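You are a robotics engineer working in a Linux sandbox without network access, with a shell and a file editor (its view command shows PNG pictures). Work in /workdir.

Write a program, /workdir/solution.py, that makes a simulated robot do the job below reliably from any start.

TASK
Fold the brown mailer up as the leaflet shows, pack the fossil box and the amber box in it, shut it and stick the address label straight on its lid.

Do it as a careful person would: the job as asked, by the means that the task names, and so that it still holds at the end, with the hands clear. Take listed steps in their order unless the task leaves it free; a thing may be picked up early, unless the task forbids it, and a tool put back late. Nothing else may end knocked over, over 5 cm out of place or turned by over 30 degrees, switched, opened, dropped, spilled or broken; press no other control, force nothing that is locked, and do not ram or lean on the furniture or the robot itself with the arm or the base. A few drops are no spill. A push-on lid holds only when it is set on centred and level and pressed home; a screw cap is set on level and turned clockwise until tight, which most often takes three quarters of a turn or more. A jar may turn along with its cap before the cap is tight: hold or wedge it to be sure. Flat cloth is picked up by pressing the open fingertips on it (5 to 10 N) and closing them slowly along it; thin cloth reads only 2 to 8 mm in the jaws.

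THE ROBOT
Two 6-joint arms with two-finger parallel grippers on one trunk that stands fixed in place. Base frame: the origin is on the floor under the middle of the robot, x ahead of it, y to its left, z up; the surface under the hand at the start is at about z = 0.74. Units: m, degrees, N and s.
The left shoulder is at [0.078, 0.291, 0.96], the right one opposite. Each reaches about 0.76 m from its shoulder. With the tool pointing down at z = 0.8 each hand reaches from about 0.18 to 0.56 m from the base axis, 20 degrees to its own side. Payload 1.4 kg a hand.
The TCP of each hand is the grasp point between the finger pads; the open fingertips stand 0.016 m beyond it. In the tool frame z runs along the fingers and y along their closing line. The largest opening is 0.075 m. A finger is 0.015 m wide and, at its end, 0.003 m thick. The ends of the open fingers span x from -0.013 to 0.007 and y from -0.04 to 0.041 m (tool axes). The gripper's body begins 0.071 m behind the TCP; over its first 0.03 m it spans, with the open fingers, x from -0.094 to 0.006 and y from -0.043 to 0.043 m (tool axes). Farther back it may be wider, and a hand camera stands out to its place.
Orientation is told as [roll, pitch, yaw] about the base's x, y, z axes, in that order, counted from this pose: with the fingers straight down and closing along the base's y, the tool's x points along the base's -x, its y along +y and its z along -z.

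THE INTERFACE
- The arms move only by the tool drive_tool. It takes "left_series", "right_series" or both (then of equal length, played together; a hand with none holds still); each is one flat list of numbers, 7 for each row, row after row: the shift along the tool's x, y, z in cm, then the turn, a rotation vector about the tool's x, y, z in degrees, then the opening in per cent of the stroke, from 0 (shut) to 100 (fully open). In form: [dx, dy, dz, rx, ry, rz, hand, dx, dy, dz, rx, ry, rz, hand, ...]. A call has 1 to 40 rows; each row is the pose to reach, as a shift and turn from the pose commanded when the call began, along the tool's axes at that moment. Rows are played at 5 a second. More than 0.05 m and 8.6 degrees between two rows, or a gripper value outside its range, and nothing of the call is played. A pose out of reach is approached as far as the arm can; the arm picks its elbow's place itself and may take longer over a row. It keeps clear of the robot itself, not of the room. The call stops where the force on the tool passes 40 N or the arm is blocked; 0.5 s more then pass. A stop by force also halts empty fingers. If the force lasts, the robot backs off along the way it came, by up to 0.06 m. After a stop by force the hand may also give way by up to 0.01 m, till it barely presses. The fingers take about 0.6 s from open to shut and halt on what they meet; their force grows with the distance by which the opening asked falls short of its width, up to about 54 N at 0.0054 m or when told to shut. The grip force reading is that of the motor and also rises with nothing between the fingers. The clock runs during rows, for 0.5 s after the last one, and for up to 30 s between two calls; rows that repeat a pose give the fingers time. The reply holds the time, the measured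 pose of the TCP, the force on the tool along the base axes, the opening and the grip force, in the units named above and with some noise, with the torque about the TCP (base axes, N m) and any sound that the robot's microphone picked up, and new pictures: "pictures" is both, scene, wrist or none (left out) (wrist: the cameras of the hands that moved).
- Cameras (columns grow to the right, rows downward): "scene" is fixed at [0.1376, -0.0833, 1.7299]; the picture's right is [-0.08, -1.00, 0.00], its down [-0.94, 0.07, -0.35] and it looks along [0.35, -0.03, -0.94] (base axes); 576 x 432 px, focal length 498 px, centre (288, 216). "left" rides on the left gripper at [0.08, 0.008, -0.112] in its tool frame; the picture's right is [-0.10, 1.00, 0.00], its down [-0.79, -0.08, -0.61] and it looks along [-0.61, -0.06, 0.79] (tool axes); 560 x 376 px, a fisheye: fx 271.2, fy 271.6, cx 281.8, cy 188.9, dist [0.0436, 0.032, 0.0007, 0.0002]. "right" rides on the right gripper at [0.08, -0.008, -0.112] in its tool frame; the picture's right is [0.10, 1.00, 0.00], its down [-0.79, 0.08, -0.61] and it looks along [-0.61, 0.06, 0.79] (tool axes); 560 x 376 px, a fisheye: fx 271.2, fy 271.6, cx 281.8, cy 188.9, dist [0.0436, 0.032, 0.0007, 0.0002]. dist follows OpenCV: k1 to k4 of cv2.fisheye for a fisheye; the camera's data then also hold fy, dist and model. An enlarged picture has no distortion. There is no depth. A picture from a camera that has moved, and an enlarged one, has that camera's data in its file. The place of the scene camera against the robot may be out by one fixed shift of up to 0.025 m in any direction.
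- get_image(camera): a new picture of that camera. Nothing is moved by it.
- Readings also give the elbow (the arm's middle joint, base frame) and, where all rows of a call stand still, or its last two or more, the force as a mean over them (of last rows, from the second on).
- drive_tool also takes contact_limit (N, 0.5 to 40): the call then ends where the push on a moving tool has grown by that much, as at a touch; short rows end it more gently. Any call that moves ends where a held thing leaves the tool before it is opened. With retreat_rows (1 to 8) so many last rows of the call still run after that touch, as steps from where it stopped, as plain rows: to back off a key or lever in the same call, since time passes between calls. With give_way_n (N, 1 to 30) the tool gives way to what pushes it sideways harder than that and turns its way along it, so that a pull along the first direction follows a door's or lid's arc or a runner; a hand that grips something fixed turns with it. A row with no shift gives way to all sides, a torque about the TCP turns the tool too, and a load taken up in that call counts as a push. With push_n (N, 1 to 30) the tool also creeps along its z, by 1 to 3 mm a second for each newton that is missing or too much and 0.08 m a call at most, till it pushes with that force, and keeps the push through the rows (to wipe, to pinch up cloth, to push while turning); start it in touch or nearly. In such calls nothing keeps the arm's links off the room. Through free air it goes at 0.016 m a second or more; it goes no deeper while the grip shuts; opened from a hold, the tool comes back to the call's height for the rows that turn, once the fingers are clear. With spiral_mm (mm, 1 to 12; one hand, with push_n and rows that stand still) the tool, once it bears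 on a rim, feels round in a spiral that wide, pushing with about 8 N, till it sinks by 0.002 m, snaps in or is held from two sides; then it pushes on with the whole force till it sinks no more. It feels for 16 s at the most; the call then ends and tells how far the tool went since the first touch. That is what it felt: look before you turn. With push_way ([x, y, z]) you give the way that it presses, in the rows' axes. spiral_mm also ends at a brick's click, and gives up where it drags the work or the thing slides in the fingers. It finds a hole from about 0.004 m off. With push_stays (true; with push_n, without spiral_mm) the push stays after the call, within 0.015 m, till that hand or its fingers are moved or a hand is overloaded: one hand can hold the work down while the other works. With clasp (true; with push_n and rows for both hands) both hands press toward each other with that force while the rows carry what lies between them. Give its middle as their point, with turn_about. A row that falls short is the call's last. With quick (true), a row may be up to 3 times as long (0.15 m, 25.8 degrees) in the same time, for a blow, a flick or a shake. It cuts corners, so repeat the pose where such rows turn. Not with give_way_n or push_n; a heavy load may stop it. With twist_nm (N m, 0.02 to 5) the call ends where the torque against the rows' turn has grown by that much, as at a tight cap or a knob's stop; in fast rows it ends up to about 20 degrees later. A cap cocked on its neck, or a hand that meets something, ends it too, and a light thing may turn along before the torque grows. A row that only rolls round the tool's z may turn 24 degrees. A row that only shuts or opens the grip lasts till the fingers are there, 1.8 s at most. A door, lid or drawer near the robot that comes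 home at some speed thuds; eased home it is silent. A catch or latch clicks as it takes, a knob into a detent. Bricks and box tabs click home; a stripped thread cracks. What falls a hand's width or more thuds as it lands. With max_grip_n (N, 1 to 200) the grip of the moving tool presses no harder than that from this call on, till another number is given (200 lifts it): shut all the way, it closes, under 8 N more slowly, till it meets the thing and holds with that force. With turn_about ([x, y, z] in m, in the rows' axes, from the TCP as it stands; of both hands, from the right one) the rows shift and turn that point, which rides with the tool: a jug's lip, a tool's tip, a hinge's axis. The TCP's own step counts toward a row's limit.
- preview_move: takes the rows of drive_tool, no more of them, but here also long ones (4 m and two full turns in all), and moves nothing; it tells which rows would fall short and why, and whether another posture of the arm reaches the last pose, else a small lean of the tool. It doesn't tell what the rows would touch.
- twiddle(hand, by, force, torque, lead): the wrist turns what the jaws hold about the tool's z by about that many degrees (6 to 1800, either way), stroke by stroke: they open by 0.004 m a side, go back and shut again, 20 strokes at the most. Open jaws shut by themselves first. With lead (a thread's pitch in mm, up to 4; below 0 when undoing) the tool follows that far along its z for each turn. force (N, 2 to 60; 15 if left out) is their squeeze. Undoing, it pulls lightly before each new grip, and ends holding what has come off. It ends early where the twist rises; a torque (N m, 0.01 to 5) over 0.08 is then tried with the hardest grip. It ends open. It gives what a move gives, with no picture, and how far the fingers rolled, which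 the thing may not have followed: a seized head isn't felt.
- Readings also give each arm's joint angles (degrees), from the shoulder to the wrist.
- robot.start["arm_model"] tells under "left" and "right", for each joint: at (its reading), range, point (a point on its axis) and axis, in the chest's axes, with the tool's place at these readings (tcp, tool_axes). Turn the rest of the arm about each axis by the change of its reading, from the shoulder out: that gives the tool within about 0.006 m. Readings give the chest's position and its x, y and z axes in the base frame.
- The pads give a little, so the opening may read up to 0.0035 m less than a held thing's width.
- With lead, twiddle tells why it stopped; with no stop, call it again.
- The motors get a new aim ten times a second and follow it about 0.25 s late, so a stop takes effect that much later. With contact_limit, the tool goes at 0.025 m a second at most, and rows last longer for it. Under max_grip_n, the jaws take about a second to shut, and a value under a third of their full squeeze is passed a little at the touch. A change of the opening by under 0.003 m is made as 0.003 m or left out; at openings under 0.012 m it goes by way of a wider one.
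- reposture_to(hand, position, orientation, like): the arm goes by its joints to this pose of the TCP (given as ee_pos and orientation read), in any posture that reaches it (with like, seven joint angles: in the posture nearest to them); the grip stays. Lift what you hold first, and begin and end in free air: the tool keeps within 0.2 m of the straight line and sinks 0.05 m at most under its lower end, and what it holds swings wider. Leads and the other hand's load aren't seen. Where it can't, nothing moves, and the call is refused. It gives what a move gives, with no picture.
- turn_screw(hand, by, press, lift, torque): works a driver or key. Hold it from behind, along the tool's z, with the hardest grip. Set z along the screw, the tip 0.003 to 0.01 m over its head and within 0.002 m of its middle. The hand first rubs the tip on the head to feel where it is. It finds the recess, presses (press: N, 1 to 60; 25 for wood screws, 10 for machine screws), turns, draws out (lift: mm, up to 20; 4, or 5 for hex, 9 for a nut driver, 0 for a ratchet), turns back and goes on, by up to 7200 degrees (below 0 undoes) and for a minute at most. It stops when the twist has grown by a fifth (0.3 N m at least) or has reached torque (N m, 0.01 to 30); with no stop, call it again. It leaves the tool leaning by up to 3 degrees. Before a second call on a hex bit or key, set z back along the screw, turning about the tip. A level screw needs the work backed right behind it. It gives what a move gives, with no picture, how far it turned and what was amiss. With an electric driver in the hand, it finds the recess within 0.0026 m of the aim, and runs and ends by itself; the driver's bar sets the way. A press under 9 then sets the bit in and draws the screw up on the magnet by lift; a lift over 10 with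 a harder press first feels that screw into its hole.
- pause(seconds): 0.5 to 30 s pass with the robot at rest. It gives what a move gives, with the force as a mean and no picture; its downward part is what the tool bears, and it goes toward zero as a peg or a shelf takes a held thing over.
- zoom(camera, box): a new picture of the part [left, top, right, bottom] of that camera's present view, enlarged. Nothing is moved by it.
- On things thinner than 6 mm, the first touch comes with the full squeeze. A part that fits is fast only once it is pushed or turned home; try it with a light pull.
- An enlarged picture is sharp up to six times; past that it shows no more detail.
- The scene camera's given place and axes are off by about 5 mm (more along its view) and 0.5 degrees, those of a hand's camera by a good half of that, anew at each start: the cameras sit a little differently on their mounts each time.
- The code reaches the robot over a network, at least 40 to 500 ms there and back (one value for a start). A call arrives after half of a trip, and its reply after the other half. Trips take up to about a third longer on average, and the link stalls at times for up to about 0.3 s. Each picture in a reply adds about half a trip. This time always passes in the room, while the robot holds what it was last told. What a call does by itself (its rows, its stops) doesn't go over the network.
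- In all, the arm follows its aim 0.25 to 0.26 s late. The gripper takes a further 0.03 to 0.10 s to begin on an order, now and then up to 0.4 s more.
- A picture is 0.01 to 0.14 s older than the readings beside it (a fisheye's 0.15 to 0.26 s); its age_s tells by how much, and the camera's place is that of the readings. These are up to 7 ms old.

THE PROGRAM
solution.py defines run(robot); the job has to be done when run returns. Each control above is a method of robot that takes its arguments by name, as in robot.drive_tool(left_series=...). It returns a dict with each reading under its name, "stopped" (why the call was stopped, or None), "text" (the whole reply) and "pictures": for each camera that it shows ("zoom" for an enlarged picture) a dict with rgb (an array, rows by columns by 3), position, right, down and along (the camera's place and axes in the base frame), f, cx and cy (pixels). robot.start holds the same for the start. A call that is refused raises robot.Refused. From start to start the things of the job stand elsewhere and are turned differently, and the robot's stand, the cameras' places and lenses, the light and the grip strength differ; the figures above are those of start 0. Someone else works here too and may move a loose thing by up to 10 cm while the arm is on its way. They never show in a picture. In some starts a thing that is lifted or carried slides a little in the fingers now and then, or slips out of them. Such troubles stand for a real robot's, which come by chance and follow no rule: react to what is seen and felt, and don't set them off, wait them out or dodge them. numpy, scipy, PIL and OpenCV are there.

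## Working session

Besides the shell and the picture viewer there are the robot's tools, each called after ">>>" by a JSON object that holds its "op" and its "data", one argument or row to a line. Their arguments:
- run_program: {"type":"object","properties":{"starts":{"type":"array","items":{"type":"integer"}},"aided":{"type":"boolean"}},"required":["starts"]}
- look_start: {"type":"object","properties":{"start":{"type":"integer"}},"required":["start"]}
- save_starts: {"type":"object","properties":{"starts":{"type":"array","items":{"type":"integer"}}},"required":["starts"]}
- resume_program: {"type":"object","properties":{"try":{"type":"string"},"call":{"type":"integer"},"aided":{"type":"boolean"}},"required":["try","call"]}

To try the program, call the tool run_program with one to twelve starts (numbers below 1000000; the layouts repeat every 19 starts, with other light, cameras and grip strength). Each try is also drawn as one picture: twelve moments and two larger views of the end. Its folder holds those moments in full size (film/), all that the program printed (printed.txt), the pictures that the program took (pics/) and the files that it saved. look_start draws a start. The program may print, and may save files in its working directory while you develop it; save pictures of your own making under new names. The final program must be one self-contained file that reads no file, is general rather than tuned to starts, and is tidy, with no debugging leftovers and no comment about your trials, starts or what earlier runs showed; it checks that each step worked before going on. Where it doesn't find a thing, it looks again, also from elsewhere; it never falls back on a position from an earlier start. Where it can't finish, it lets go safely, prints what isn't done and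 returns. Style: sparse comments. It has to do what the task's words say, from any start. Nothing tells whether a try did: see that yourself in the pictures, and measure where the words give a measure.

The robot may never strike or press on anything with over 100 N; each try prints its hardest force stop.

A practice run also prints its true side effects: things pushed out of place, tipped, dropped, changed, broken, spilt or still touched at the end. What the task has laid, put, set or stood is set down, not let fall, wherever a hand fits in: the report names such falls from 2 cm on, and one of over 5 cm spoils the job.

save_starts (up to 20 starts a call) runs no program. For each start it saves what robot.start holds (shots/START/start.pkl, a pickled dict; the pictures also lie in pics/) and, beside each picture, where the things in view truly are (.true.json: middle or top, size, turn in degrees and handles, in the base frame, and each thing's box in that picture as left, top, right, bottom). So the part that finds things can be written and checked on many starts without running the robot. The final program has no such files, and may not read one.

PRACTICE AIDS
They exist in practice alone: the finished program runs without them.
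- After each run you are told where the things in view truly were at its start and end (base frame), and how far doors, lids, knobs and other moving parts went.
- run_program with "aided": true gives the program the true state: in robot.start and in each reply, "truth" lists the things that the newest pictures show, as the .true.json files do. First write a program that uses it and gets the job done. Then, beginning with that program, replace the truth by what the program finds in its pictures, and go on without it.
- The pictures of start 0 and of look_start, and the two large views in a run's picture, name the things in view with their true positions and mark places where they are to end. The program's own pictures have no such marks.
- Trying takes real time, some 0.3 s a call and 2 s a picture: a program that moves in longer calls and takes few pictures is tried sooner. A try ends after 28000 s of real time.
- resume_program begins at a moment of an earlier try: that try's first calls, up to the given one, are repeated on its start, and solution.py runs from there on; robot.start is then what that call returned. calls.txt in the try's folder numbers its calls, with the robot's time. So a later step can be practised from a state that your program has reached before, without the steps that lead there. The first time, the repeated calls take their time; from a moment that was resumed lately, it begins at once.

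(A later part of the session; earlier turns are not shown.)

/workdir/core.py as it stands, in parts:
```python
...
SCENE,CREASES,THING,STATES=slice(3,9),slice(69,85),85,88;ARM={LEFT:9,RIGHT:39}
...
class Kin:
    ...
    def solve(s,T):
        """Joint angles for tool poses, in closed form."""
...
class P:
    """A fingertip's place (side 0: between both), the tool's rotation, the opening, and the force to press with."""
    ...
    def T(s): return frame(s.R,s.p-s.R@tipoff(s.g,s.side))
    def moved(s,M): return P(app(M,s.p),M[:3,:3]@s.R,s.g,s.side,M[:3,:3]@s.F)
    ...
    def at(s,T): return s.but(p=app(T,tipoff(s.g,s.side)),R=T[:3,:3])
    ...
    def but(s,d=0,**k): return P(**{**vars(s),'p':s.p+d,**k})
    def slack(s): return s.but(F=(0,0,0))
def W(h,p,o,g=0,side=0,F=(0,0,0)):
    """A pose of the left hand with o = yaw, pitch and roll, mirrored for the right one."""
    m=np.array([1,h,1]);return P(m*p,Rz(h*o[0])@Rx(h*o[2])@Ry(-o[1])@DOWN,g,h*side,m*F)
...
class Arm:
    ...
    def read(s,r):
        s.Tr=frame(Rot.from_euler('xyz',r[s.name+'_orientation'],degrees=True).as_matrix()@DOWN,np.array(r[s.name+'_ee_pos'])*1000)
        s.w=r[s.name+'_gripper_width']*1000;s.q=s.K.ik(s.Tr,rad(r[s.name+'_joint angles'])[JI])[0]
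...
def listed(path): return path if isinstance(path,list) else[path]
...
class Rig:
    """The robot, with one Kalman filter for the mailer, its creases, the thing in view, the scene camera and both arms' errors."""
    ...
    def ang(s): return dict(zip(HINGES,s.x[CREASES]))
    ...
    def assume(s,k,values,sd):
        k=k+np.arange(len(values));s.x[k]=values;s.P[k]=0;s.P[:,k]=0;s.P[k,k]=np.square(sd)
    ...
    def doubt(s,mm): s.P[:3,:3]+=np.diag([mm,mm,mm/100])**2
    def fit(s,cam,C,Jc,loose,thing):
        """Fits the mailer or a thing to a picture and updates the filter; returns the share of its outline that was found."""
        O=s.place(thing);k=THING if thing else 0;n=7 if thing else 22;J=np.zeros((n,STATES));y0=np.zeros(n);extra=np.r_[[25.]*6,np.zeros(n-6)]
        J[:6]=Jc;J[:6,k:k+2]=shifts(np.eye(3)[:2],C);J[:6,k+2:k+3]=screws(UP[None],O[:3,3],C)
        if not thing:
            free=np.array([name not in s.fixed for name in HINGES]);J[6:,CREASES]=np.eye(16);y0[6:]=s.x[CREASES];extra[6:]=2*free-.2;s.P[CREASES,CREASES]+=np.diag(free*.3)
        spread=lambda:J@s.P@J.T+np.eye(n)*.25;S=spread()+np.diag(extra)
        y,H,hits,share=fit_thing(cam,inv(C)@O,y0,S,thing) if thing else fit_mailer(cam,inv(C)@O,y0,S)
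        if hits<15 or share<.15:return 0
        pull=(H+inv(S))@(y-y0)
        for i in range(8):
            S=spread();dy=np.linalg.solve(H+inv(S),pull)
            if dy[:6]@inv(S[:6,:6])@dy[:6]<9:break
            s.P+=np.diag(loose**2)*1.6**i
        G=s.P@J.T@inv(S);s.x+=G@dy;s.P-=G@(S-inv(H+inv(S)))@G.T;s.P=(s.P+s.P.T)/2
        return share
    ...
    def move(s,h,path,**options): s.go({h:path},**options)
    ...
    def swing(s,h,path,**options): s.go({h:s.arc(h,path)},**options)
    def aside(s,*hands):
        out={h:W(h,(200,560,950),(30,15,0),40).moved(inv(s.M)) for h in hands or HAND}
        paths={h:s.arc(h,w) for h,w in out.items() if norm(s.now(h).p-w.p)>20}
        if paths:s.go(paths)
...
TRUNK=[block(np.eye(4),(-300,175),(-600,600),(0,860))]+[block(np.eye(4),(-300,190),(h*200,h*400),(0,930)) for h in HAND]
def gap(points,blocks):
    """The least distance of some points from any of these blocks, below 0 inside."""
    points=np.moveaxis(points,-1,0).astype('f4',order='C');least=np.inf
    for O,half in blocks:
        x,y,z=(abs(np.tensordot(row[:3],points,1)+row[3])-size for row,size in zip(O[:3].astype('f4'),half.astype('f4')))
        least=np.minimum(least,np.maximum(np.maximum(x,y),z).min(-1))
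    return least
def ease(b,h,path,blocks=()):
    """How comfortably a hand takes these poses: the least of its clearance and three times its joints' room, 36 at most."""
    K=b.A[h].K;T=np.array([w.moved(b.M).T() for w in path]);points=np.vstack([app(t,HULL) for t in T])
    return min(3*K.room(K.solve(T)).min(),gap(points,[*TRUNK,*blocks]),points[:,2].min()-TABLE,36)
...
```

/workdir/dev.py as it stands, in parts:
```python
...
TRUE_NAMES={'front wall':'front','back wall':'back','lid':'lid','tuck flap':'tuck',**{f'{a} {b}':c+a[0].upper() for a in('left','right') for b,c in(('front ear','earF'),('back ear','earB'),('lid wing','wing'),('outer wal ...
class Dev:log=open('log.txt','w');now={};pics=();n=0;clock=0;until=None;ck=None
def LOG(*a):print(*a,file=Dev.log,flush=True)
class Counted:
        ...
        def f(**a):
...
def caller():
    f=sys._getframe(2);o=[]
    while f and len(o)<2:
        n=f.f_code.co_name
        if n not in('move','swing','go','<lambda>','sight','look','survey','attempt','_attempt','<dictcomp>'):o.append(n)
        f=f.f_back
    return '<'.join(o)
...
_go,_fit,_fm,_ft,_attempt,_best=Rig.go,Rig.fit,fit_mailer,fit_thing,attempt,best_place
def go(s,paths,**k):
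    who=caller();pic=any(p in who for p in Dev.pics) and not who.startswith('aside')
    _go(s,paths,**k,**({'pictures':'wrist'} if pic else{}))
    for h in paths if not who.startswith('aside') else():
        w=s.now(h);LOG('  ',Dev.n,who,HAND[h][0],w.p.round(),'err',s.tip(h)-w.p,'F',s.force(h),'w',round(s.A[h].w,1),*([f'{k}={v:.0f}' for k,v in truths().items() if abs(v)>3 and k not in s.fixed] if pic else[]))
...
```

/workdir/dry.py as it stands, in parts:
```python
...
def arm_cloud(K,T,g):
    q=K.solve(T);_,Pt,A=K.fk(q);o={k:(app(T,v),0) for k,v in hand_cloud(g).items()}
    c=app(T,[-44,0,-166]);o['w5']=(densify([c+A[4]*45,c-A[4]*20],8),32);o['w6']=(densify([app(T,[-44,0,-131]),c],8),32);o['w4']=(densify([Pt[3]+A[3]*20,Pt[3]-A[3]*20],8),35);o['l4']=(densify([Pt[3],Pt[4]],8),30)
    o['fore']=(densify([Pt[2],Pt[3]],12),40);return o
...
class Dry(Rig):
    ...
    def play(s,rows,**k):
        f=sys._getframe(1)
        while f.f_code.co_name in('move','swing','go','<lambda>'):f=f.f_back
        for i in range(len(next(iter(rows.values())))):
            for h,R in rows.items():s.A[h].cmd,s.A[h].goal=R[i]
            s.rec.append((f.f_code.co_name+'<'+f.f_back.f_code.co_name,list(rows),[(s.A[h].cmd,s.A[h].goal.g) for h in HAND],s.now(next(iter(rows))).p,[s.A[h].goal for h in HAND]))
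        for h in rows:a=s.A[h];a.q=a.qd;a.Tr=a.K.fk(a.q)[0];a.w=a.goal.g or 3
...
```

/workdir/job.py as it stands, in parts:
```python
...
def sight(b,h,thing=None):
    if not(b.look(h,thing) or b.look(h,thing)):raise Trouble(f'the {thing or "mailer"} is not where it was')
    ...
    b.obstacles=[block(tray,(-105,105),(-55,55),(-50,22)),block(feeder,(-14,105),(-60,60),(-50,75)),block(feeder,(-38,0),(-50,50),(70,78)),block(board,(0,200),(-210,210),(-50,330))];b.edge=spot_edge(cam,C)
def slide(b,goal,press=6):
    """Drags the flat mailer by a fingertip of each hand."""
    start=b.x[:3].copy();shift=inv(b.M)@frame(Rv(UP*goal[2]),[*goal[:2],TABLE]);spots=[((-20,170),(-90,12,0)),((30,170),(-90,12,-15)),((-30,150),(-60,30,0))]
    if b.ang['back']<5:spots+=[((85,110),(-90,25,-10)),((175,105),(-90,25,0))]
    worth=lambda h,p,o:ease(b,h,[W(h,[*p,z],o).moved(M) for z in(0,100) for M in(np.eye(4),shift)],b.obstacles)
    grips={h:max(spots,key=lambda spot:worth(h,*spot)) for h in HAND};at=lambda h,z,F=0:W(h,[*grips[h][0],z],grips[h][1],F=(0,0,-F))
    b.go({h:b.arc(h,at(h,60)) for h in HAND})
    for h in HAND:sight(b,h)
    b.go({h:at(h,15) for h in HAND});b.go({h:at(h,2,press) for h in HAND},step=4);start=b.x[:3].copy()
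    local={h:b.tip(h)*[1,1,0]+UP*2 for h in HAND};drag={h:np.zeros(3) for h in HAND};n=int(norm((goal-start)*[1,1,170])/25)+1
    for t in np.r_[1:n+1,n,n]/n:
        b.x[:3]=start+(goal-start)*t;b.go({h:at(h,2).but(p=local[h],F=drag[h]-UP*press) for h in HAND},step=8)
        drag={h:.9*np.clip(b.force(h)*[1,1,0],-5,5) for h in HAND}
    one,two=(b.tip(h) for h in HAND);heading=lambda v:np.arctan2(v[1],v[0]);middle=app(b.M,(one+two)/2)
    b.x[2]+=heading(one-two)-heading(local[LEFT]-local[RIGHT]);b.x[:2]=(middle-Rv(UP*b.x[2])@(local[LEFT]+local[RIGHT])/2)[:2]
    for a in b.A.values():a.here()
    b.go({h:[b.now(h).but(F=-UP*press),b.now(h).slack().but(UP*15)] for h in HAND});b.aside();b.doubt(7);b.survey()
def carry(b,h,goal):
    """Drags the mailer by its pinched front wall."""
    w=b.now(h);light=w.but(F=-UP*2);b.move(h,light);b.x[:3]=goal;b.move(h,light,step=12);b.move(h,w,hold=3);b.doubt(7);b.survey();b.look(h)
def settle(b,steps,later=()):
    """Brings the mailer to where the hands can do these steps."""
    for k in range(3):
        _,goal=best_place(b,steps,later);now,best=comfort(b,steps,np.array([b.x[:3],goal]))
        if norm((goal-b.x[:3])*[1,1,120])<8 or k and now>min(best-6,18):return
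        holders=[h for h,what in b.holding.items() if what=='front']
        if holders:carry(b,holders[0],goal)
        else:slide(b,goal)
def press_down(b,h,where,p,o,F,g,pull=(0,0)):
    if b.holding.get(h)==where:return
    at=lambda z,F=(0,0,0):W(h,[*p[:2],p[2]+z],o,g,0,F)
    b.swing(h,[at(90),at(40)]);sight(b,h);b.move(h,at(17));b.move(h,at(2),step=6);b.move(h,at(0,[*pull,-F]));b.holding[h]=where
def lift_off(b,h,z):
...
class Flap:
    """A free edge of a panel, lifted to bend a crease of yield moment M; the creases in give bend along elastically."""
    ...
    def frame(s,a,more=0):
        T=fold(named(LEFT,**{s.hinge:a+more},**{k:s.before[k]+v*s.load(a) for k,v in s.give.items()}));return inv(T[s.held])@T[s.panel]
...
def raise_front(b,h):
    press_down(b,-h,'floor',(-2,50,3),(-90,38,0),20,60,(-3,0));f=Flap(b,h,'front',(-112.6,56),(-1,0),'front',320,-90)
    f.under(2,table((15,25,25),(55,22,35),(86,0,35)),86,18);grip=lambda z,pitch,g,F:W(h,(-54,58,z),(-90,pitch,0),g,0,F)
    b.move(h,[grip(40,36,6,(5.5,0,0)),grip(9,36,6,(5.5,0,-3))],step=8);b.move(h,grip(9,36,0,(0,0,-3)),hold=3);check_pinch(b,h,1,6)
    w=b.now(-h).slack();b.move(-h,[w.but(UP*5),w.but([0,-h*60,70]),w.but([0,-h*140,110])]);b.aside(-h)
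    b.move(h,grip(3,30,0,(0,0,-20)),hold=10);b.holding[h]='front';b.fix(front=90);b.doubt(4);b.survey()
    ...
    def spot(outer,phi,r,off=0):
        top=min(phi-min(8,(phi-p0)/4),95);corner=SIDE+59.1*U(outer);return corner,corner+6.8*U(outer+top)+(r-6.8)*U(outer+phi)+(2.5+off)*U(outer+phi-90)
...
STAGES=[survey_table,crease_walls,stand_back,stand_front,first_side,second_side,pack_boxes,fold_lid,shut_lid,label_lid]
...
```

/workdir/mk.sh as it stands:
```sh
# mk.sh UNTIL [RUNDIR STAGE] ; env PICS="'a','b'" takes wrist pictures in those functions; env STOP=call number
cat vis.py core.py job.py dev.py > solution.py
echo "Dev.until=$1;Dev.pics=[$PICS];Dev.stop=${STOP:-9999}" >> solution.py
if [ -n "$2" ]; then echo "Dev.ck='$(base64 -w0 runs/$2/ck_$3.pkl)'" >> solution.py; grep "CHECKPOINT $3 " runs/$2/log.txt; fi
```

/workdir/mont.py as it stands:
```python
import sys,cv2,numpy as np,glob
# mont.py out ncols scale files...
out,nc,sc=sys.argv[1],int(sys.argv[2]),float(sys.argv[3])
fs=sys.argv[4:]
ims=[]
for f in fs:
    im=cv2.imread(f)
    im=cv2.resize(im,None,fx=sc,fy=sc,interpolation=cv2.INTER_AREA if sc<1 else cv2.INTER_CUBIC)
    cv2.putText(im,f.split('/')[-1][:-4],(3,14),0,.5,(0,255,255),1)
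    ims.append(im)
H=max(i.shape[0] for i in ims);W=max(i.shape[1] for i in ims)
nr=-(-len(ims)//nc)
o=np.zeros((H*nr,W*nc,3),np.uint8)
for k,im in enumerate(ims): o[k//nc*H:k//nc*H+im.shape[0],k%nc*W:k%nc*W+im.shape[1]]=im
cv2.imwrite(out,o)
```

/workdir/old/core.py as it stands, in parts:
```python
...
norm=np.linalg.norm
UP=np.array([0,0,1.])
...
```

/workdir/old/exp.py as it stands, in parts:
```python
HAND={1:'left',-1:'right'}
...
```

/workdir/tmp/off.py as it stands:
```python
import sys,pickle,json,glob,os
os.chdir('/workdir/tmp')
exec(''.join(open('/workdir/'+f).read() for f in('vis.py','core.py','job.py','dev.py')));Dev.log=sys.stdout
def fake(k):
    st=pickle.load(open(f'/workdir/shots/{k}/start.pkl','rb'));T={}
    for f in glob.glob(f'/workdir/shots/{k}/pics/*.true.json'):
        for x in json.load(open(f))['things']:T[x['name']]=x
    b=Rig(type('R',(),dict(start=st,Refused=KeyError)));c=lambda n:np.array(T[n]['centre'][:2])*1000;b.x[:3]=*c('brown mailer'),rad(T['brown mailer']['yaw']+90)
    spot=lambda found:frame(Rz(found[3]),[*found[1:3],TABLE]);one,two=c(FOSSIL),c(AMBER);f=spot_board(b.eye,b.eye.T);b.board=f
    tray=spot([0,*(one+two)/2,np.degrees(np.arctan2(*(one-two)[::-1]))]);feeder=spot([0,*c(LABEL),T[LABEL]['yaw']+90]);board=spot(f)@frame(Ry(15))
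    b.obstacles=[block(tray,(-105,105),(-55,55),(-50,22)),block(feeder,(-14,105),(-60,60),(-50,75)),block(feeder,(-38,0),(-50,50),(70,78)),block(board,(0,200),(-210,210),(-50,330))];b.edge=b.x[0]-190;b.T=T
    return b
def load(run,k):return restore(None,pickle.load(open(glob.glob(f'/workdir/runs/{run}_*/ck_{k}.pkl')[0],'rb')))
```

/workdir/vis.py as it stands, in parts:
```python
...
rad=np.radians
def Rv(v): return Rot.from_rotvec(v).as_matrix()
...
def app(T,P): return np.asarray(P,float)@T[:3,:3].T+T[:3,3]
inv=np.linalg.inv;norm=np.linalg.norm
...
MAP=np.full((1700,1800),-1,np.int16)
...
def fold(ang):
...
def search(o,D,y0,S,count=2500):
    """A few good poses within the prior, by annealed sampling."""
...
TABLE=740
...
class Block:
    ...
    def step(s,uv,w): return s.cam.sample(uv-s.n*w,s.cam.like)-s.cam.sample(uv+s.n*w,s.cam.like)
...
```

>>> {"op": "run_program", "data": {
  "starts": [9],
  "aided": true
}}

```text
start 9: the program ran to its end; ended at 44 s after 23 calls; force stops 0; side effects: swap box left inner is still touched; picture: runs/078_start9/film.png
truly, at the start (base frame, m): brown mailer middle [0.462, 0.128, 0.741], turned -85.0 degrees; fossil box middle [0.604, 0.326, 0.753], turned -169.0 degrees; brown mailer inside top [0.466, 0.129, 0.743], turned -85.0 degrees; amber box middle [0.586, 0.42, 0.753], turned -169.0 degrees; address label middle [0.502, -0.253, 0.815], turned -50.0 degrees; brown mailer right front ear middle [0.388, 0.016, 0.741], turned to -0.0 degrees (shut 90.0, open 0.0); brown mailer front wall middle [0.379, 0.122, 0.741], turned to 0.0 degrees (shut 90.0, open 0.0); brown mailer right wall top middle [0.474, -0.019, 0.741], turned to 0.0 degrees (shut 90.0, open 0.0); brown mailer right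 inner wall middle [0.476, -0.052, 0.741], turned to 0.0 degrees (shut 90.0, open 0.0); brown mailer right outer wall middle [0.471, 0.013, 0.741], turned to -0.0 degrees (shut 90.0, open 0.0); brown mailer left front ear middle [0.371, 0.228, 0.741], turned to -0.0 degrees (shut 90.0, open 0.0); brown mailer right back ear middle [0.552, 0.029, 0.741], turned to 0.0 degrees (shut 90.0, open 0.0); label feeder middle [0.537, -0.224, 0.777], turned -50.0 degrees; brown mailer left inner wall middle [0.447, 0.308, 0.741], turned to 0.0 degrees (shut 90.0, open 0.0); brown mailer back wall middle [0.545, 0.135, 0.741], turned to -0.0 degrees (shut 90.0, open 0.0); brown mailer left outer wall middle [0.452, 0.244, 0.741], turned to -0.0 degrees (shut 90.0, open 0.0)
truly, at the end (base frame, m): brown mailer middle [0.462, 0.133, 0.742], turned -94.0 degrees; fossil box middle [0.604, 0.326, 0.753], turned -169.0 degrees; brown mailer inside top [0.466, 0.133, 0.743], turned -94.0 degrees; amber box middle [0.586, 0.42, 0.753], turned -169.0 degrees; address label middle [0.502, -0.253, 0.815], turned -50.0 degrees; brown mailer left wall top middle [0.474, 0.281, 0.741], turned to -0.1 degrees (shut 90.0, open 0.0); brown mailer left inner wall middle [0.476, 0.314, 0.741], turned to 0.1 degrees (shut 90.0, open 0.0); brown mailer left outer wall middle [0.471, 0.249, 0.742], turned to -0.0 degrees (shut 90.0, open 0.0); brown mailer left front ear middle [0.388, 0.245, 0.742], turned to 0.0 degrees (shut 90.0, open 0.0); brown mailer right front ear middle [0.372, 0.034, 0.742], turned to 0.0 degrees (shut 90.0, open 0.0); brown mailer left back ear middle [0.552, 0.233, 0.742], turned to 0.0 degrees (shut 90.0, open 0.0); brown mailer right wall top middle [0.451, -0.015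, 0.742], turned to -0.1 degrees (shut 90.0, open 0.0); brown mailer front wall middle [0.379, 0.14, 0.742], turned to 0.0 degrees (shut 90.0, open 0.0); brown mailer right outer wall middle [0.454, 0.018, 0.742], turned to 0.0 degrees (shut 90.0, open 0.0); brown mailer right inner wall middle [0.449, -0.047, 0.742], turned to 0.1 degrees (shut 90.0, open 0.0); swap tray middle [0.595, 0.373, 0.746], turned -169.0 degrees
truly, parts that move: brown mailer right front ear turns from 90 (shut) to 0 (open) degrees: -0 at the start, -0 to -0 on the way, 0 at the end; brown mailer front wall turns from 90 (shut) to 0 (open) degrees: 0 at the start, 0 to 0 on the way, 0 at the end; brown mailer right wall top turns from 90 (shut) to 0 (open) degrees: 0 at the start, -0.1 to 0 on the way, -0.1 at the end; brown mailer right inner wall turns from 90 (shut) to 0 (open) degrees: 0 at the start, 0 to 0.1 on the way, 0.1 at the end; brown mailer right outer wall turns from 90 (shut) to 0 (open) degrees: -0 at the start, -0 to -0 on the way, 0 at the end; brown mailer left front ear turns from 90 (shut) to 0 (open) degrees: -0 at the start, -0 to -0 on the way, 0 at the end; brown mailer right back ear turns from 90 (shut) to 0 (open) degrees: 0 at the start, 0 to 0 on the way, 0 at the end; brown mailer left inner wall turns from 90 (shut) to 0 (open) degrees: 0 at the start, 0 to 0.3 on the way, 0.1 at the end
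```

```bash
cd /workdir && d=$(ls -d runs/* | tail -1); ls $d/pics | grep png | tr '\n' ' '; python3 mont.py tmp/a.png 4 .6 $(ls $d/pics/*_left.png | tail -7 | head -4) $(ls $d/pics/*_right.png | tail -7| head -4); grep slide $d/log.txt | tail -14 | cut -c1-100
```

```text
000_left.png 000_right.png 000_scene.png 003_scene.png 004_zoom.png 007_zoom.png 008_left.png 009_zoom.png 010_right.png 012_left.png 013_right.png 015_left.png 015_right.png 017_left.png 018_right.png 019_left.png 019_right.png 020_left.png 020_right.png 021_left.png 021_right.png 023_left.png 023_right.png 024_left.png 024_right.png 025_left.png 025_right.png 026_left.png 026_right.png 028_left.png 028_right.png 029_scene.png    16 slide<settle l [-30. 150.   2.] err [-5.6  1.3  3.1] F [  2.3  -1.4 -11.2] w 0.0
   16 slide<settle r [ -20. -170.    2.] err [-2.  -1.1  2.8] F [ 0.5  0.3 -7.3] w 0.0
   17 slide<settle l [-36. 151.   2.] err [-4.4 -4.5  3.1] F [ 1.4  0.2 -9.2] w 0.0
   17 slide<settle r [ -22. -171.    2.] err [22.9 -0.6  3.6] F [-3.3  0.5 -4.8] w 0.0
   18 slide<settle l [-36. 151.   2.] err [-7.  -8.6  2.6] F [ 2.6  1.3 -8.6] w 0.0
   18 slide<settle r [ -22. -171.    2.] err [0.5 1.3 1.6] F [-2.9  0.4 -6.6] w 0.0
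   19 slide<settle l [-36. 151.   2.] err [-3.9 -7.9  2.6] F [ 3.1  2.2 -8. ] w 0.0
   19 slide<settle r [ -22. -171.    2.] err [15.2  2.8  2.3] F [-4.9  0.4 -5.3] w 0.0
   20 slide<settle l [-36. 151.   2.] err [7.4 2.1 2.1] F [ 1.9  2.  -6. ] w 0.0
   20 slide<settle r [ -22. -171.    2.] err [12.9  7.5  2.7] F [-6.4 -0.4 -5.4] w 0.0
   21 slide<settle l [-36. 151.   2.] err [4.8 2.7 1.9] F [ 1.3  1.5 -6.5] w 0.0
   21 slide<settle r [ -22. -171.    2.] err [12.9  9.5  3.1] F [-6.7 -1.2 -5.5] w 0.0
   22 slide<settle l [-36. 151.   2.] err [0.7 3.2 1.3] F [ 1.4  0.8 -6.8] w 0.0
   22 slide<settle r [ -22. -171.    2.] err [7.4 8.7 3.8] F [-5.8 -1.8 -6.7] w 0.0
```

View /workdir/tmp/a.png

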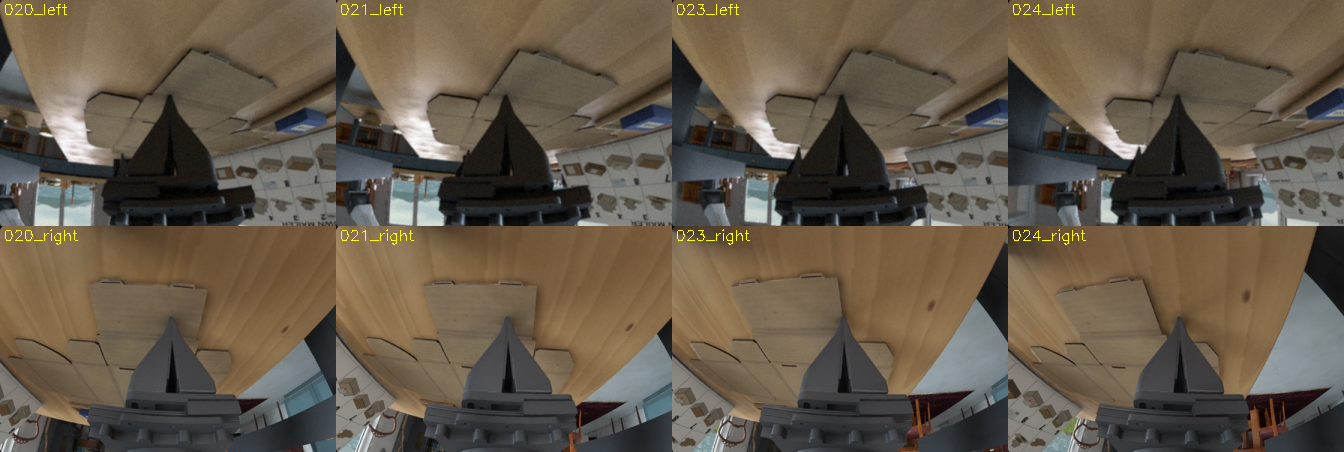

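```bash
cd /workdir && grep -n -A14 "^def slide" old/exp.py | cut -c1-220; grep -n -A8 "^def crease_front" old/exp.py | cut -c1-220; grep -n -A8 "^def raise_front" old/exp.py | cut -c1-220
```

```text
13:def slide(b,x,y,yaw,press=6,o=(-90,8,0),pt=(-10,150)):
14-    M0=b.M
15-    both=lambda f,**k:b.go(left=f(1),right=f(-1),quiet=True,**k)
16-    both(lambda s:[W(s,[-25,230,120],o),W(s,[*pt,60],o),W(s,[*pt,15],o)]);both(lambda s:W(s,[*pt,2],o,F=[0,0,-press]),step=4)
17-    tips=lambda:np.array([app(b.M,b.tip(h)) for h in b.A])
18-    t0=tips();local=app(inv(M0),t0);x0=b.x[:3].copy();goal=np.array([x,y,rad(yaw)])
19-    n=int(max(norm(goal[:2]-x0[:2])/25,abs(goal[2]-x0[2])*110/25))+1;F={h:np.zeros(3) for h in b.A}
20-    for t in np.r_[1:n+1,n,n]/n:
21-        b.x[:3]=x0+(goal-x0)*t
22-        b.go(**{h:W(s,[*local[i,:2]*[1,s],2],o).but(F=F[h]-UP*press) for i,(s,h) in enumerate(HAND.items())},step=8,quiet=True)
23-        for h in F:F[h]=np.clip(b.force(h)*[1,1,0],-5,5)*.9
24-    t1=tips();ang=lambda t:np.arctan2(*(t[0]-t[1])[1::-1])
25-    b.x[2]=x0[2]+ang(t1)-ang(t0);b.x[:2]=(t1.mean(0)-Rv(UP*b.x[2])@local.mean(0))[:2]
26-    for a in b.A.values():a.here()
27-    both(lambda s:[now(b,s).but(F=-UP*press),now(b,s).but(UP*40,F=(0,0,0))])
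114:def crease_front(b,s):
115-    hold(b,-s,(-68,-8),(-90,10,0),15,0,(2,-1))
116-    f=wing(b,s,'front',give={'back':22,'lid':8,'wingL':5},fixed='front',pre=dict(b.ang));f.yaw=-75;tilt=table((0,12,20),(45,12,35))
117-    f.under(1,tilt,45,step=14);b.r.pause(seconds=5);b.zoom();f.let_down(tilt,45,.55);rise(b,-s,80);b.measure()
118-def raise_back(b,s):
119-    hold(b,-s,(-10,177),(0,0,0),22,50)
120-    f=wing(b,s,'back',give={'lid':13,'wingL':10});f.measure();f.yaw=-85;f.g=0
121-    tilt=table((20,18,25,14),(55,18,43,14),(85,15,45,14),(100,15,45,42),(135,0,40,42))
122-    f.under(1.5,tilt,65,step=14);f.give={'lid':9,'wingL':5}
151:def raise_front(b,s):
152-    hold(b,-s,(-2,50),(-90,38,0),20,60,(-3,0))
153-    f=Flap(b,s,'front',(-112.6,56),(-1,0),'front',320,-90);f.measure();tilt=table((15,25,25),(55,22,35),(86,0,35))
154-    f.go(f.w(f.p+[-10,0,90],15,25));b.look(HAND[s]);f.go(f.w(f.p+[-10,0,50],25,25));b.look(HAND[s]);f.under(2,tilt,86,18)
155-    w=grip_pose(s,9,0,36).but(F=(5.5,0,0));mv(b,s,[w.but([0,0,31],g=6),w.but(g=6,F=(5.5,0,-3))],step=8,quiet=False,pictures='wrist')
156-    mv(b,s,grip_pose(s,9,3,36),hold=3,quiet=False,pictures='wrist');b.expect(5,front=87)
157-    v=now(b,-s).but(F=(0,0,0));mv(b,-s,[v.but([0,0,5]),v.but([0,-s*60,70]),v.but([0,-s*140,110])]);park(b,-s);mv(b,s,grip_pose(s,3,20),hold=10,quiet=False);b.measure()
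158-def carry(b,s,x,y,yaw,press=20):
159-    w=now(b,s).but(F=-UP*2);mv(b,s,w);b.x[:3]=x,y,rad(yaw);mv(b,s,w,step=15);mv(b,s,w.but(F=-UP*press),quiet=False);relocate(b)
```

```bash
cd /workdir && python3 - <<'E'
def edit(f,*pairs):
    s=open(f).read()
    for a,b in pairs:
        assert s.count(a)==1,(s.count(a),a)
        s=s.replace(a,b)
    open(f,'w').write(s)
open('ed.py','w').write('''def edit(f,*pairs):
    s=open('/workdir/'+f).read()
    for a,b in pairs:
        if isinstance(a,tuple):i=s.index(a[0]);s=s[:i]+b+s[s.index(a[1],i+1):];continue
        assert s.count(a)==1,(s.count(a),a)
        s=s.replace(a,b)
    open('/workdir/'+f,'w').write(s)
''')
E
python3 - <<'E'
import sys;sys.path.insert(0,'/workdir');from ed import edit
edit('core.py',("        G=s.P@J.T@inv(S);s.x+=G@dy;","        S=spread();dy=np.linalg.solve(H+inv(S),pull);G=s.P@J.T@inv(S);s.x+=G@dy;"))
edit('job.py',(("def slide(","def carry("),'''def slide(b,goal,press=6):
    """Drags the mailer by a fingertip of each hand on its flat side walls."""
    shift=lambda t:inv(b.M)@frame(Rv(UP*(b.x[2]+(goal[2]-b.x[2])*t)),[*(b.x[:2]+(goal[:2]-b.x[:2])*t),TABLE])
    spots=[((X,120),(yaw,pitch,roll)) for X in(-20,0,25) for yaw,pitch,roll in((-90,12,0),(-90,20,-12),(-60,25,0),(-45,40,0))]
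    if b.ang['back']<5:spots+=[((85,60),(-90,25,-12))]
    else:spots=[spot for spot in spots if spot[0][0]<0 and not spot[1][2]]
    worth=lambda h,p,o:ease(b,h,[W(h,[*p,z],o).moved(shift(t)) for z in(0,60) for t in(0,1)],b.obstacles)
    grips={h:max(spots,key=lambda spot:worth(h,*spot)) for h in HAND};at=lambda h,z,F=0:W(h,[*grips[h][0],z],grips[h][1],F=(0,0,-F))
    b.go({h:b.arc(h,[at(h,110).but([-20,h*50,0]),at(h,50)]) for h in HAND})
    for h in HAND:sight(b,h)
    b.go({h:at(h,14) for h in HAND},free=1);b.go({h:at(h,2,press) for h in HAND},step=4);paths={}
    for h in HAND:
        way=[at(h,2,press).moved(shift(t)) for t in np.linspace(0,1,5)];speed=np.gradient([w.p for w in way],axis=0)
        paths[h]=[w.but(F=w.F+.5*press*v/max(norm(v),4)) for w,v in zip(way,speed)]+[way[-1].but(F=-UP*2),way[-1].slack().but(UP*15)]
    b.go(paths,step=14);b.x[:3]=goal;b.aside();b.doubt(7);find_mailer(b)
'''),
("    for k in range(3):\n        _,goal","    for k in range(4):\n        _,goal"),
("b.swing(h,[at(90),at(40)]);sight(b,h);b.move(h,at(17))","b.swing(h,[at(110).but([-50*aside,h*70*aside,0]),at(40)]);sight(b,h);b.move(h,at(17))"),
("F,g,pull=(0,0)):","F,g,pull=(0,0),aside=0):"),
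("(-2,50,3),(-90,38,0),20,60,(-3,0))","(-3,50,3),(-90,38,0),20,42,(-3,0),1)"))
edit('dev.py',("    _go(s,paths,**k,**({'pictures':'wrist'} if pic else{}))","""    if pic and Dev.split and len(paths)==1 and len(listed(*paths.values()))>3 and not sys._getframe(1).f_code.co_name=='swing':
        for w in listed(*paths.values()):go(s,{h:w for h in paths},**k)
        return
    _go(s,paths,**k,**({'pictures':'both'} if pic else{}))"""),("if n not in('move'","if n not in('go','move'"),("until=None;","until=None;split=False;"))
E
sed -i 's/Dev.stop=/Dev.split=${SPLIT:-0};Dev.stop=/' mk.sh
cat >> dry.py <<'E'
from scipy.ndimage import distance_transform_edt as edt
DIST=[edt(MAP[::4,::4]!=i) for i in range(len(NAMES))]
def card_gaps(Pm,T):
    o={}
    for i,n in enumerate(NAMES):
        q=app(inv(T[n]),Pm);c=np.round(q[:,:2]+[130,225]).astype(int);cc=np.clip(c,0,[424,449])
        o[n]=np.hypot(DIST[i][cc[:,0],cc[:,1]]+norm(c-cc,axis=1),np.maximum(abs(q[:,2]-1.4)-1.4,0))
    return o
class Swept(Dry):
    """Clearance during swings only."""
    def arc(s,h,path):s.swinging=True;return Rig.arc(s,h,path)
    swinging=False;worst={}
    def play(s,rows,**k):
        Dry.play(s,rows);tag=s.rec[-1][0];s.rec=[];T=fold(s.ang)
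        for h,R in rows.items():
            for _,w in(R[3:] if s.swinging else R[::2]):
                for part,(pts,r) in arm_cloud(s.A[h].K,w.T(),w.g).items():
                    if part!='tip':s.note((tag,part,'room'),gap(pts,s.obstacles+TRUNK[:1])-r,s,h,w)
                    if not s.swinging and part in('tip','fing','body'):continue
                    for n,d in card_gaps(app(inv(s.M),pts),T).items():s.note((tag,part,n),d.min()-r,s,h,w)
        s.swinging=False
    def note(s,key,d,b,h,w):
        if d<s.limit and d<s.worst.get(key,[99])[0]:s.worst[key]=(round(float(d)),h,app(inv(s.M),w.p).round().tolist(),s.k)
    limit=14
E
cat > tmp/t8.py <<'E'
exec(open('/workdir/tmp/off.py').read());Rig.go=_go;best_place=_best;exec(open('/workdir/dry.py').read());check_pinch=lambda *a:0
def find(b,h,thing):b.aside();x=b.T[thing];b.assume(THING,[*np.array(x['centre'][:2])*1000,rad((x['yaw']+90+90)%180-90)],[1,1,.01])
def attempt(b,what,step,done=0,tries=0):
    try:step()
    except Trouble as t:print(b.k,what,t,[f.name for f in traceback.extract_tb(t.__traceback__)][1:-1])
find_mailer=lambda b:0
_m=Flap.measure
def measure(s,rest):_m(s,rest*1.3)
Flap.measure=measure
for k in map(int,sys.argv[1:]):
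    b=Swept(fake(k));b.k=k;b.aside()
    for st in STAGES[1:]:
        try:st(b)
        except Trouble as t:print(k,st.__name__,t)
out={}
for (tag,part,n),v in Swept.worst.items():out.setdefault(tag,[]).append((v[0],part,n.rstrip('LR'),*v[1:]))
for tag,v in out.items():
    v.sort();seen=set();print(tag,*[f'{d}:{p}-{n}' for d,p,n,*_ in v if (p,n) not in seen and not seen.add((p,n))][:7],'|',*v[0][3:])
E
time python3 tmp/t8.py 15 4 9 0 7
```

```text
4 sticking the label on [477. 108. 865.] is out of reach for the left arm ['<lambda>', 'stick_label', 'press_down', 'swing']
9 pressing the label down [432. -11. 801.] is out of reach for the right arm ['<lambda>', 'smooth_label', 'swing']
play<go -26:l4-tuck -24:w5-tuck -24:w6-wing -15:w6-lid -13:cam-room -13:fing-room -9:w6-tuck | -1 [46.0, -106.0, 2.0] 4
real	3m10.356s
user	3m13.420s
sys	0m1.139s
```

```bash
cd /workdir && python3 - <<'E'
from ed import edit
edit('dry.py',("in('move','swing','go','<lambda>')","in('move','swing','go','<lambda>','play')"))
edit('dev.py',("pic=any(p in who for p in Dev.pics)","pic=any(re.search(p,who) for p in Dev.pics)"))
E
(python3 tmp/t8.py 15 4 9 0 7 13 > tmp/t8.out 2>&1 &) ; STOP=95 SPLIT=1 PICS="'under<crease_front'" bash mk.sh 2
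```

```text
(no output)
```

>>> {"op": "run_program", "data": {
  "starts": [9,13,4],
  "aided": true
}}

```text
start 9: the program ran to its end; ended at 147 s after 59 calls; force stops 0; side effects: swap box is still touched; picture: runs/079_start9/film.png
truly, at the start (base frame, m): brown mailer middle [0.462, 0.128, 0.741], turned -85.0 degrees; fossil box middle [0.604, 0.326, 0.753], turned -169.0 degrees; brown mailer inside top [0.466, 0.129, 0.743], turned -85.0 degrees; amber box middle [0.586, 0.42, 0.753], turned -169.0 degrees; address label middle [0.502, -0.253, 0.815], turned -50.0 degrees; brown mailer right front ear middle [0.388, 0.016, 0.741], turned to -0.0 degrees (shut 90.0, open 0.0); brown mailer front wall middle [0.379, 0.122, 0.741], turned to 0.0 degrees (shut 90.0, open 0.0); brown mailer right wall top middle [0.474, -0.019, 0.741], turned to 0.0 degrees (shut 90.0, open 0.0); brown mailer right inner wall middle [0.476, -0.052, 0.741], turned to 0.0 degrees (shut 90.0, open 0.0); brown mailer right outer wall middle [0.471, 0.013, 0.741], turned to -0.0 degrees (shut 90.0, open 0.0); brown mailer left front ear middle [0.371, 0.228, 0.741], turned to -0.0 degrees (shut 90.0, open 0.0); brown mailer right back ear middle [0.552, 0.029, 0.741], turned to 0.0 degrees (shut 90.0, open 0.0); label feeder middle [0.537, -0.224, 0.777], turned -50.0 degrees; brown mailer left inner wall middle [0.447, 0.308, 0.741], turned to 0.0 degrees (shut 90.0, open 0.0); brown mailer back wall middle [0.545, 0.135, 0.741], turned to -0.0 degrees (shut 90.0, open 0.0); brown mailer left outer wall middle [0.452, 0.244, 0.741], turned to -0.0 degrees (shut 90.0, open 0.0)
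truly, at the end (base frame, m): brown mailer middle [0.399, 0.131, 0.741], turned -115.0 degrees; fossil box middle [0.604, 0.326, 0.753], turned -169.0 degrees; brown mailer inside top [0.402, 0.129, 0.743], turned -115.0 degrees; amber box middle [0.586, 0.42, 0.753], turned -169.0 degrees; address label middle [0.502, -0.253, 0.815], turned -50.0 degrees; brown mailer back wall middle [0.475, 0.095, 0.741], turned to 0.0 degrees (shut 90.0, open 0.0); brown mailer front wall middle [0.324, 0.166, 0.742], turned to 0.0 degrees (shut 90.0, open 0.0); brown mailer left outer wall middle [0.448, 0.235, 0.741], turned to -0.0 degrees (shut 90.0, open 0.0); brown mailer right outer wall middle [0.35, 0.026, 0.741], turned to -0.0 degrees (shut 90.0, open 0.0); brown mailer left back ear middle [0.518, 0.192, 0.742], turned to 0.0 degrees (shut 90.0, open 0.0); brown mailer left front ear middle [0.37, 0.262, 0.742], turned to 0.0 degrees (shut 90.0, open 0.0); brown mailer right back ear middle [0.428, 0.0, 0.742], turned to 0.0 degrees (shut 90.0, open 0.0); brown mailer right front ear middle [0.279, 0.069, 0.742], turned to 0.0 degrees (shut 90.0, open 0.0); brown mailer left wall top middle [0.462, 0.265, 0.742], turned to 0.1 degrees (shut 90.0, open 0.0); brown mailer right wall top middle [0.336, -0.004, 0.742], turned to 0.2 degrees (shut 90.0, open 0.0); brown mailer lid middle [0.549, 0.06, 0.741], turned to -0.0 degrees (shut 90.0, open 0.0)
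truly, parts that move: brown mailer right front ear turns from 90 (shut) to 0 (open) degrees: -0 at the start, -0 to -0 on the way, 0 at the end; brown mailer front wall turns from 90 (shut) to 0 (open) degrees: 0 at the start, 0 to 0 on the way, 0 at the end; brown mailer right wall top turns from 90 (shut) to 0 (open) degrees: 0 at the start, 0 to 0.2 on the way, 0.2 at the end; brown mailer right inner wall turns from 90 (shut) to 0 (open) degrees: 0 at the start, 0 to 0 on the way, 0 at the end; brown mailer right outer wall turns from 90 (shut) to 0 (open) degrees: -0 at the start, -0 to -0 on the way, -0 at the end; brown mailer left front ear turns from 90 (shut) to 0 (open) degrees: -0 at the start, -0 to -0 on the way, 0 at the end; brown mailer right back ear turns from 90 (shut) to 0 (open) degrees: 0 at the start, 0 to 0 on the way, 0 at the end; brown mailer left inner wall turns from 90 (shut) to 0 (open) degrees: 0 at the start, 0 to 0 on the way, -0 at the end
creasing the back wall: [497. -35. 819.] is out of reach for the right arm
creasing the back wall: [497. -34. 819.] is out of reach for the right arm
creasing the back wall: [497. -33. 819.] is out of reach for the right arm

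start 13: the program ran to its end; ended at 210 s after 96 calls; force stops 0; side effects: swap box front is still touched; picture: runs/079_start13/film.png
truly, at the start (base frame, m): brown mailer middle [0.353, 0.064, 0.741], turned -125.0 degrees; fossil box middle [0.448, 0.352, 0.753], turned -109.0 degrees; brown mailer inside top [0.357, 0.062, 0.743], turned -125.0 degrees; amber box middle [0.357, 0.382, 0.753], turned -109.0 degrees; address label middle [0.393, -0.28, 0.815], turned -77.0 degrees; brown mailer right outer wall middle [0.287, -0.031, 0.741], turned to -0.0 degrees (shut 90.0, open 0.0); brown mailer right wall top middle [0.269, -0.058, 0.741], turned to 0.0 degrees (shut 90.0, open 0.0); swap tray middle [0.403, 0.367, 0.746], turned -109.0 degrees; brown mailer right inner wall middle [0.25, -0.084, 0.741], turned to 0.0 degrees (shut 90.0, open 0.0); brown mailer right front ear middle [0.225, 0.024, 0.741], turned to -0.0 degrees (shut 90.0, open 0.0); brown mailer right back ear middle [0.36, -0.07, 0.741], turned to 0.0 degrees (shut 90.0, open 0.0); brown mailer left front ear middle [0.346, 0.198, 0.741], turned to -0.0 degrees (shut 90.0, open 0.0); brown mailer front wall middle [0.285, 0.112, 0.741], turned to 0.0 degrees (shut 90.0, open 0.0); brown mailer left inner wall middle [0.456, 0.213, 0.741], turned to 0.0 degrees (shut 90.0, open 0.0); brown mailer left wall top middle [0.438, 0.186, 0.741], turned to 0.0 degrees (shut 90.0, open 0.0); brown mailer back wall middle [0.422, 0.017, 0.741], turned to -0.0 degrees (shut 90.0, open 0.0)
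truly, at the end (base frame, m): brown mailer middle [0.337, 0.075, 0.743], turned -113.0 degrees; fossil box middle [0.448, 0.352, 0.753], turned -109.0 degrees; brown mailer inside top [0.341, 0.074, 0.745], turned -113.0 degrees; amber box middle [0.357, 0.382, 0.753], turned -109.0 degrees; address label middle [0.393, -0.28, 0.815], turned -77.0 degrees; brown mailer front wall middle [0.261, 0.108, 0.741], turned to 1.7 degrees (shut 90.0, open 0.0); brown mailer left front ear middle [0.303, 0.205, 0.742], turned to 0.1 degrees (shut 90.0, open 0.0); brown mailer right lid wing middle [0.446, -0.075, 0.784], turned to 5.2 degrees (shut 90.0, open 0.0); brown mailer left outer wall middle [0.382, 0.182, 0.743], turned to 0.3 degrees (shut 90.0, open 0.0); brown mailer right front ear middle [0.221, 0.009, 0.742], turned to 0.0 degrees (shut 90.0, open 0.0); brown mailer lid middle [0.484, 0.014, 0.782], turned to -2.0 degrees (shut 90.0, open 0.0); brown mailer right back ear middle [0.37, -0.054, 0.754], turned to -0.6 degrees (shut 90.0, open 0.0); brown mailer left wall top middle [0.395, 0.212, 0.743], turned to 0.1 degrees (shut 90.0, open 0.0); brown mailer tuck flap middle [0.552, -0.015, 0.807], turned to -0.1 degrees (shut 90.0, open 0.0); brown mailer back wall middle [0.413, 0.044, 0.755], turned to 19.0 degrees (shut 90.0, open 0.0); brown mailer right outer wall middle [0.293, -0.031, 0.743], turned to 0.2 degrees (shut 90.0, open 0.0)
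truly, parts that move: brown mailer right outer wall turns from 90 (shut) to 0 (open) degrees: -0 at the start, -0 to 2.8 on the way, 0.2 at the end; brown mailer right wall top turns from 90 (shut) to 0 (open) degrees: 0 at the start, 0 to 0.1 on the way, 0.1 at the end; brown mailer right inner wall turns from 90 (shut) to 0 (open) degrees: 0 at the start, 0 to 0 on the way, -0 at the end; brown mailer right front ear turns from 90 (shut) to 0 (open) degrees: -0 at the start, -0 to -0 on the way, 0 at the end; brown mailer right back ear turns from 90 (shut) to 0 (open) degrees: 0 at the start, -0.7 to 0 on the way, -0.6 at the end; brown mailer left front ear turns from 90 (shut) to 0 (open) degrees: -0 at the start, -0 to 0.1 on the way, 0.1 at the end; brown mailer front wall turns from 90 (shut) to 0 (open) degrees: 0 at the start, 0 to 31.8 on the way, 1.7 at the end; brown mailer left inner wall turns from 90 (shut) to 0 (open) degrees: 0 at the start, 0 to 0 on the way, -0 at the end

start 4: the program ran to its end; ended at 197 s after 87 calls; force stops 0; side effects: none; picture: runs/079_start4/film.png
truly, at the start (base frame, m): brown mailer middle [0.25, 0.08, 0.741], turned -114.0 degrees; fossil box middle [0.328, 0.365, 0.753], turned 96.0 degrees; brown mailer inside top [0.254, 0.078, 0.743], turned -114.0 degrees; amber box middle [0.423, 0.376, 0.753], turned 96.0 degrees; address label middle [0.345, -0.302, 0.815], turned -98.0 degrees; brown mailer right back ear middle [0.281, -0.051, 0.741], turned to 0.0 degrees (shut 90.0, open 0.0); brown mailer right outer wall middle [0.203, -0.026, 0.741], turned to -0.0 degrees (shut 90.0, open 0.0); brown mailer back wall middle [0.326, 0.045, 0.741], turned to -0.0 degrees (shut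 90.0, open 0.0); brown mailer left inner wall middle [0.324, 0.244, 0.741], turned to 0.0 degrees (shut 90.0, open 0.0); brown mailer right wall top middle [0.189, -0.056, 0.741], turned to 0.0 degrees (shut 90.0, open 0.0); brown mailer right lid wing middle [0.362, -0.076, 0.741], turned to 0.0 degrees (shut 90.0, open 0.0); swap tray middle [0.375, 0.37, 0.746], turned 96.0 degrees; brown mailer left wall top middle [0.311, 0.215, 0.741], turned to 0.0 degrees (shut 90.0, open 0.0); brown mailer right inner wall middle [0.176, -0.085, 0.741], turned to 0.0 degrees (shut 90.0, open 0.0); brown mailer lid middle [0.401, 0.012, 0.741], turned to -0.0 degrees (shut 90.0, open 0.0); brown mailer left front ear middle [0.219, 0.21, 0.741], turned to -0.0 degrees (shut 90.0, open 0.0)
truly, at the end (base frame, m): brown mailer middle [0.316, -0.004, 0.742], turned -86.0 degrees; fossil box middle [0.328, 0.365, 0.753], turned 96.0 degrees; brown mailer inside top [0.32, -0.004, 0.743], turned -86.0 degrees; amber box middle [0.423, 0.376, 0.753], turned 96.0 degrees; address label middle [0.345, -0.302, 0.815], turned -98.0 degrees; swap tray middle [0.375, 0.37, 0.746], turned 96.0 degrees; label feeder middle [0.39, -0.308, 0.777], turned -98.0 degrees; yellow t-shirt middle [0.556, -0.475, 0.785], its own corners (two of the hem, then the upper outer ends) [[0.554, -0.538, 0.747], [0.551, -0.486, 0.746], [0.652, -0.419, 0.746], [0.473, -0.524, 0.746]], the middle of its top edge [0.58, -0.422, 0.761], 16% lying open; washing trug middle [0.56, -0.477, 0.775], turned -90.0 degrees; brown mailer right inner wall middle [0.327, -0.185, 0.743], turned to 0.0 degrees (shut 90.0, open 0.0)
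truly, parts that move: brown mailer right back ear turns from 90 (shut) to 0 (open) degrees: 0 at the start, 0 to 0.1 on the way, 0.1 at the end; brown mailer right outer wall turns from 90 (shut) to 0 (open) degrees: -0 at the start, -0 to 3 on the way, 0.7 at the end; brown mailer back wall turns from 90 (shut) to 0 (open) degrees: -0 at the start, -0 to 57.5 on the way, 23.5 at the end; brown mailer left inner wall turns from 90 (shut) to 0 (open) degrees: 0 at the start, 0 to 0 on the way, 0 at the end; brown mailer right wall top turns from 90 (shut) to 0 (open) degrees: 0 at the start, 0 to 0 on the way, -0 at the end; brown mailer right lid wing turns from 90 (shut) to 0 (open) degrees: 0 at the start, 0 to 0.1 on the way, 0.1 at the end; brown mailer left wall top turns from 90 (shut) to 0 (open) degrees: 0 at the start, 0 to 0.2 on the way, 0.2 at the end; brown mailer right inner wall turns from 90 (shut) to 0 (open) degrees: 0 at the start, 0 to 0 on the way, 0 at the end
```

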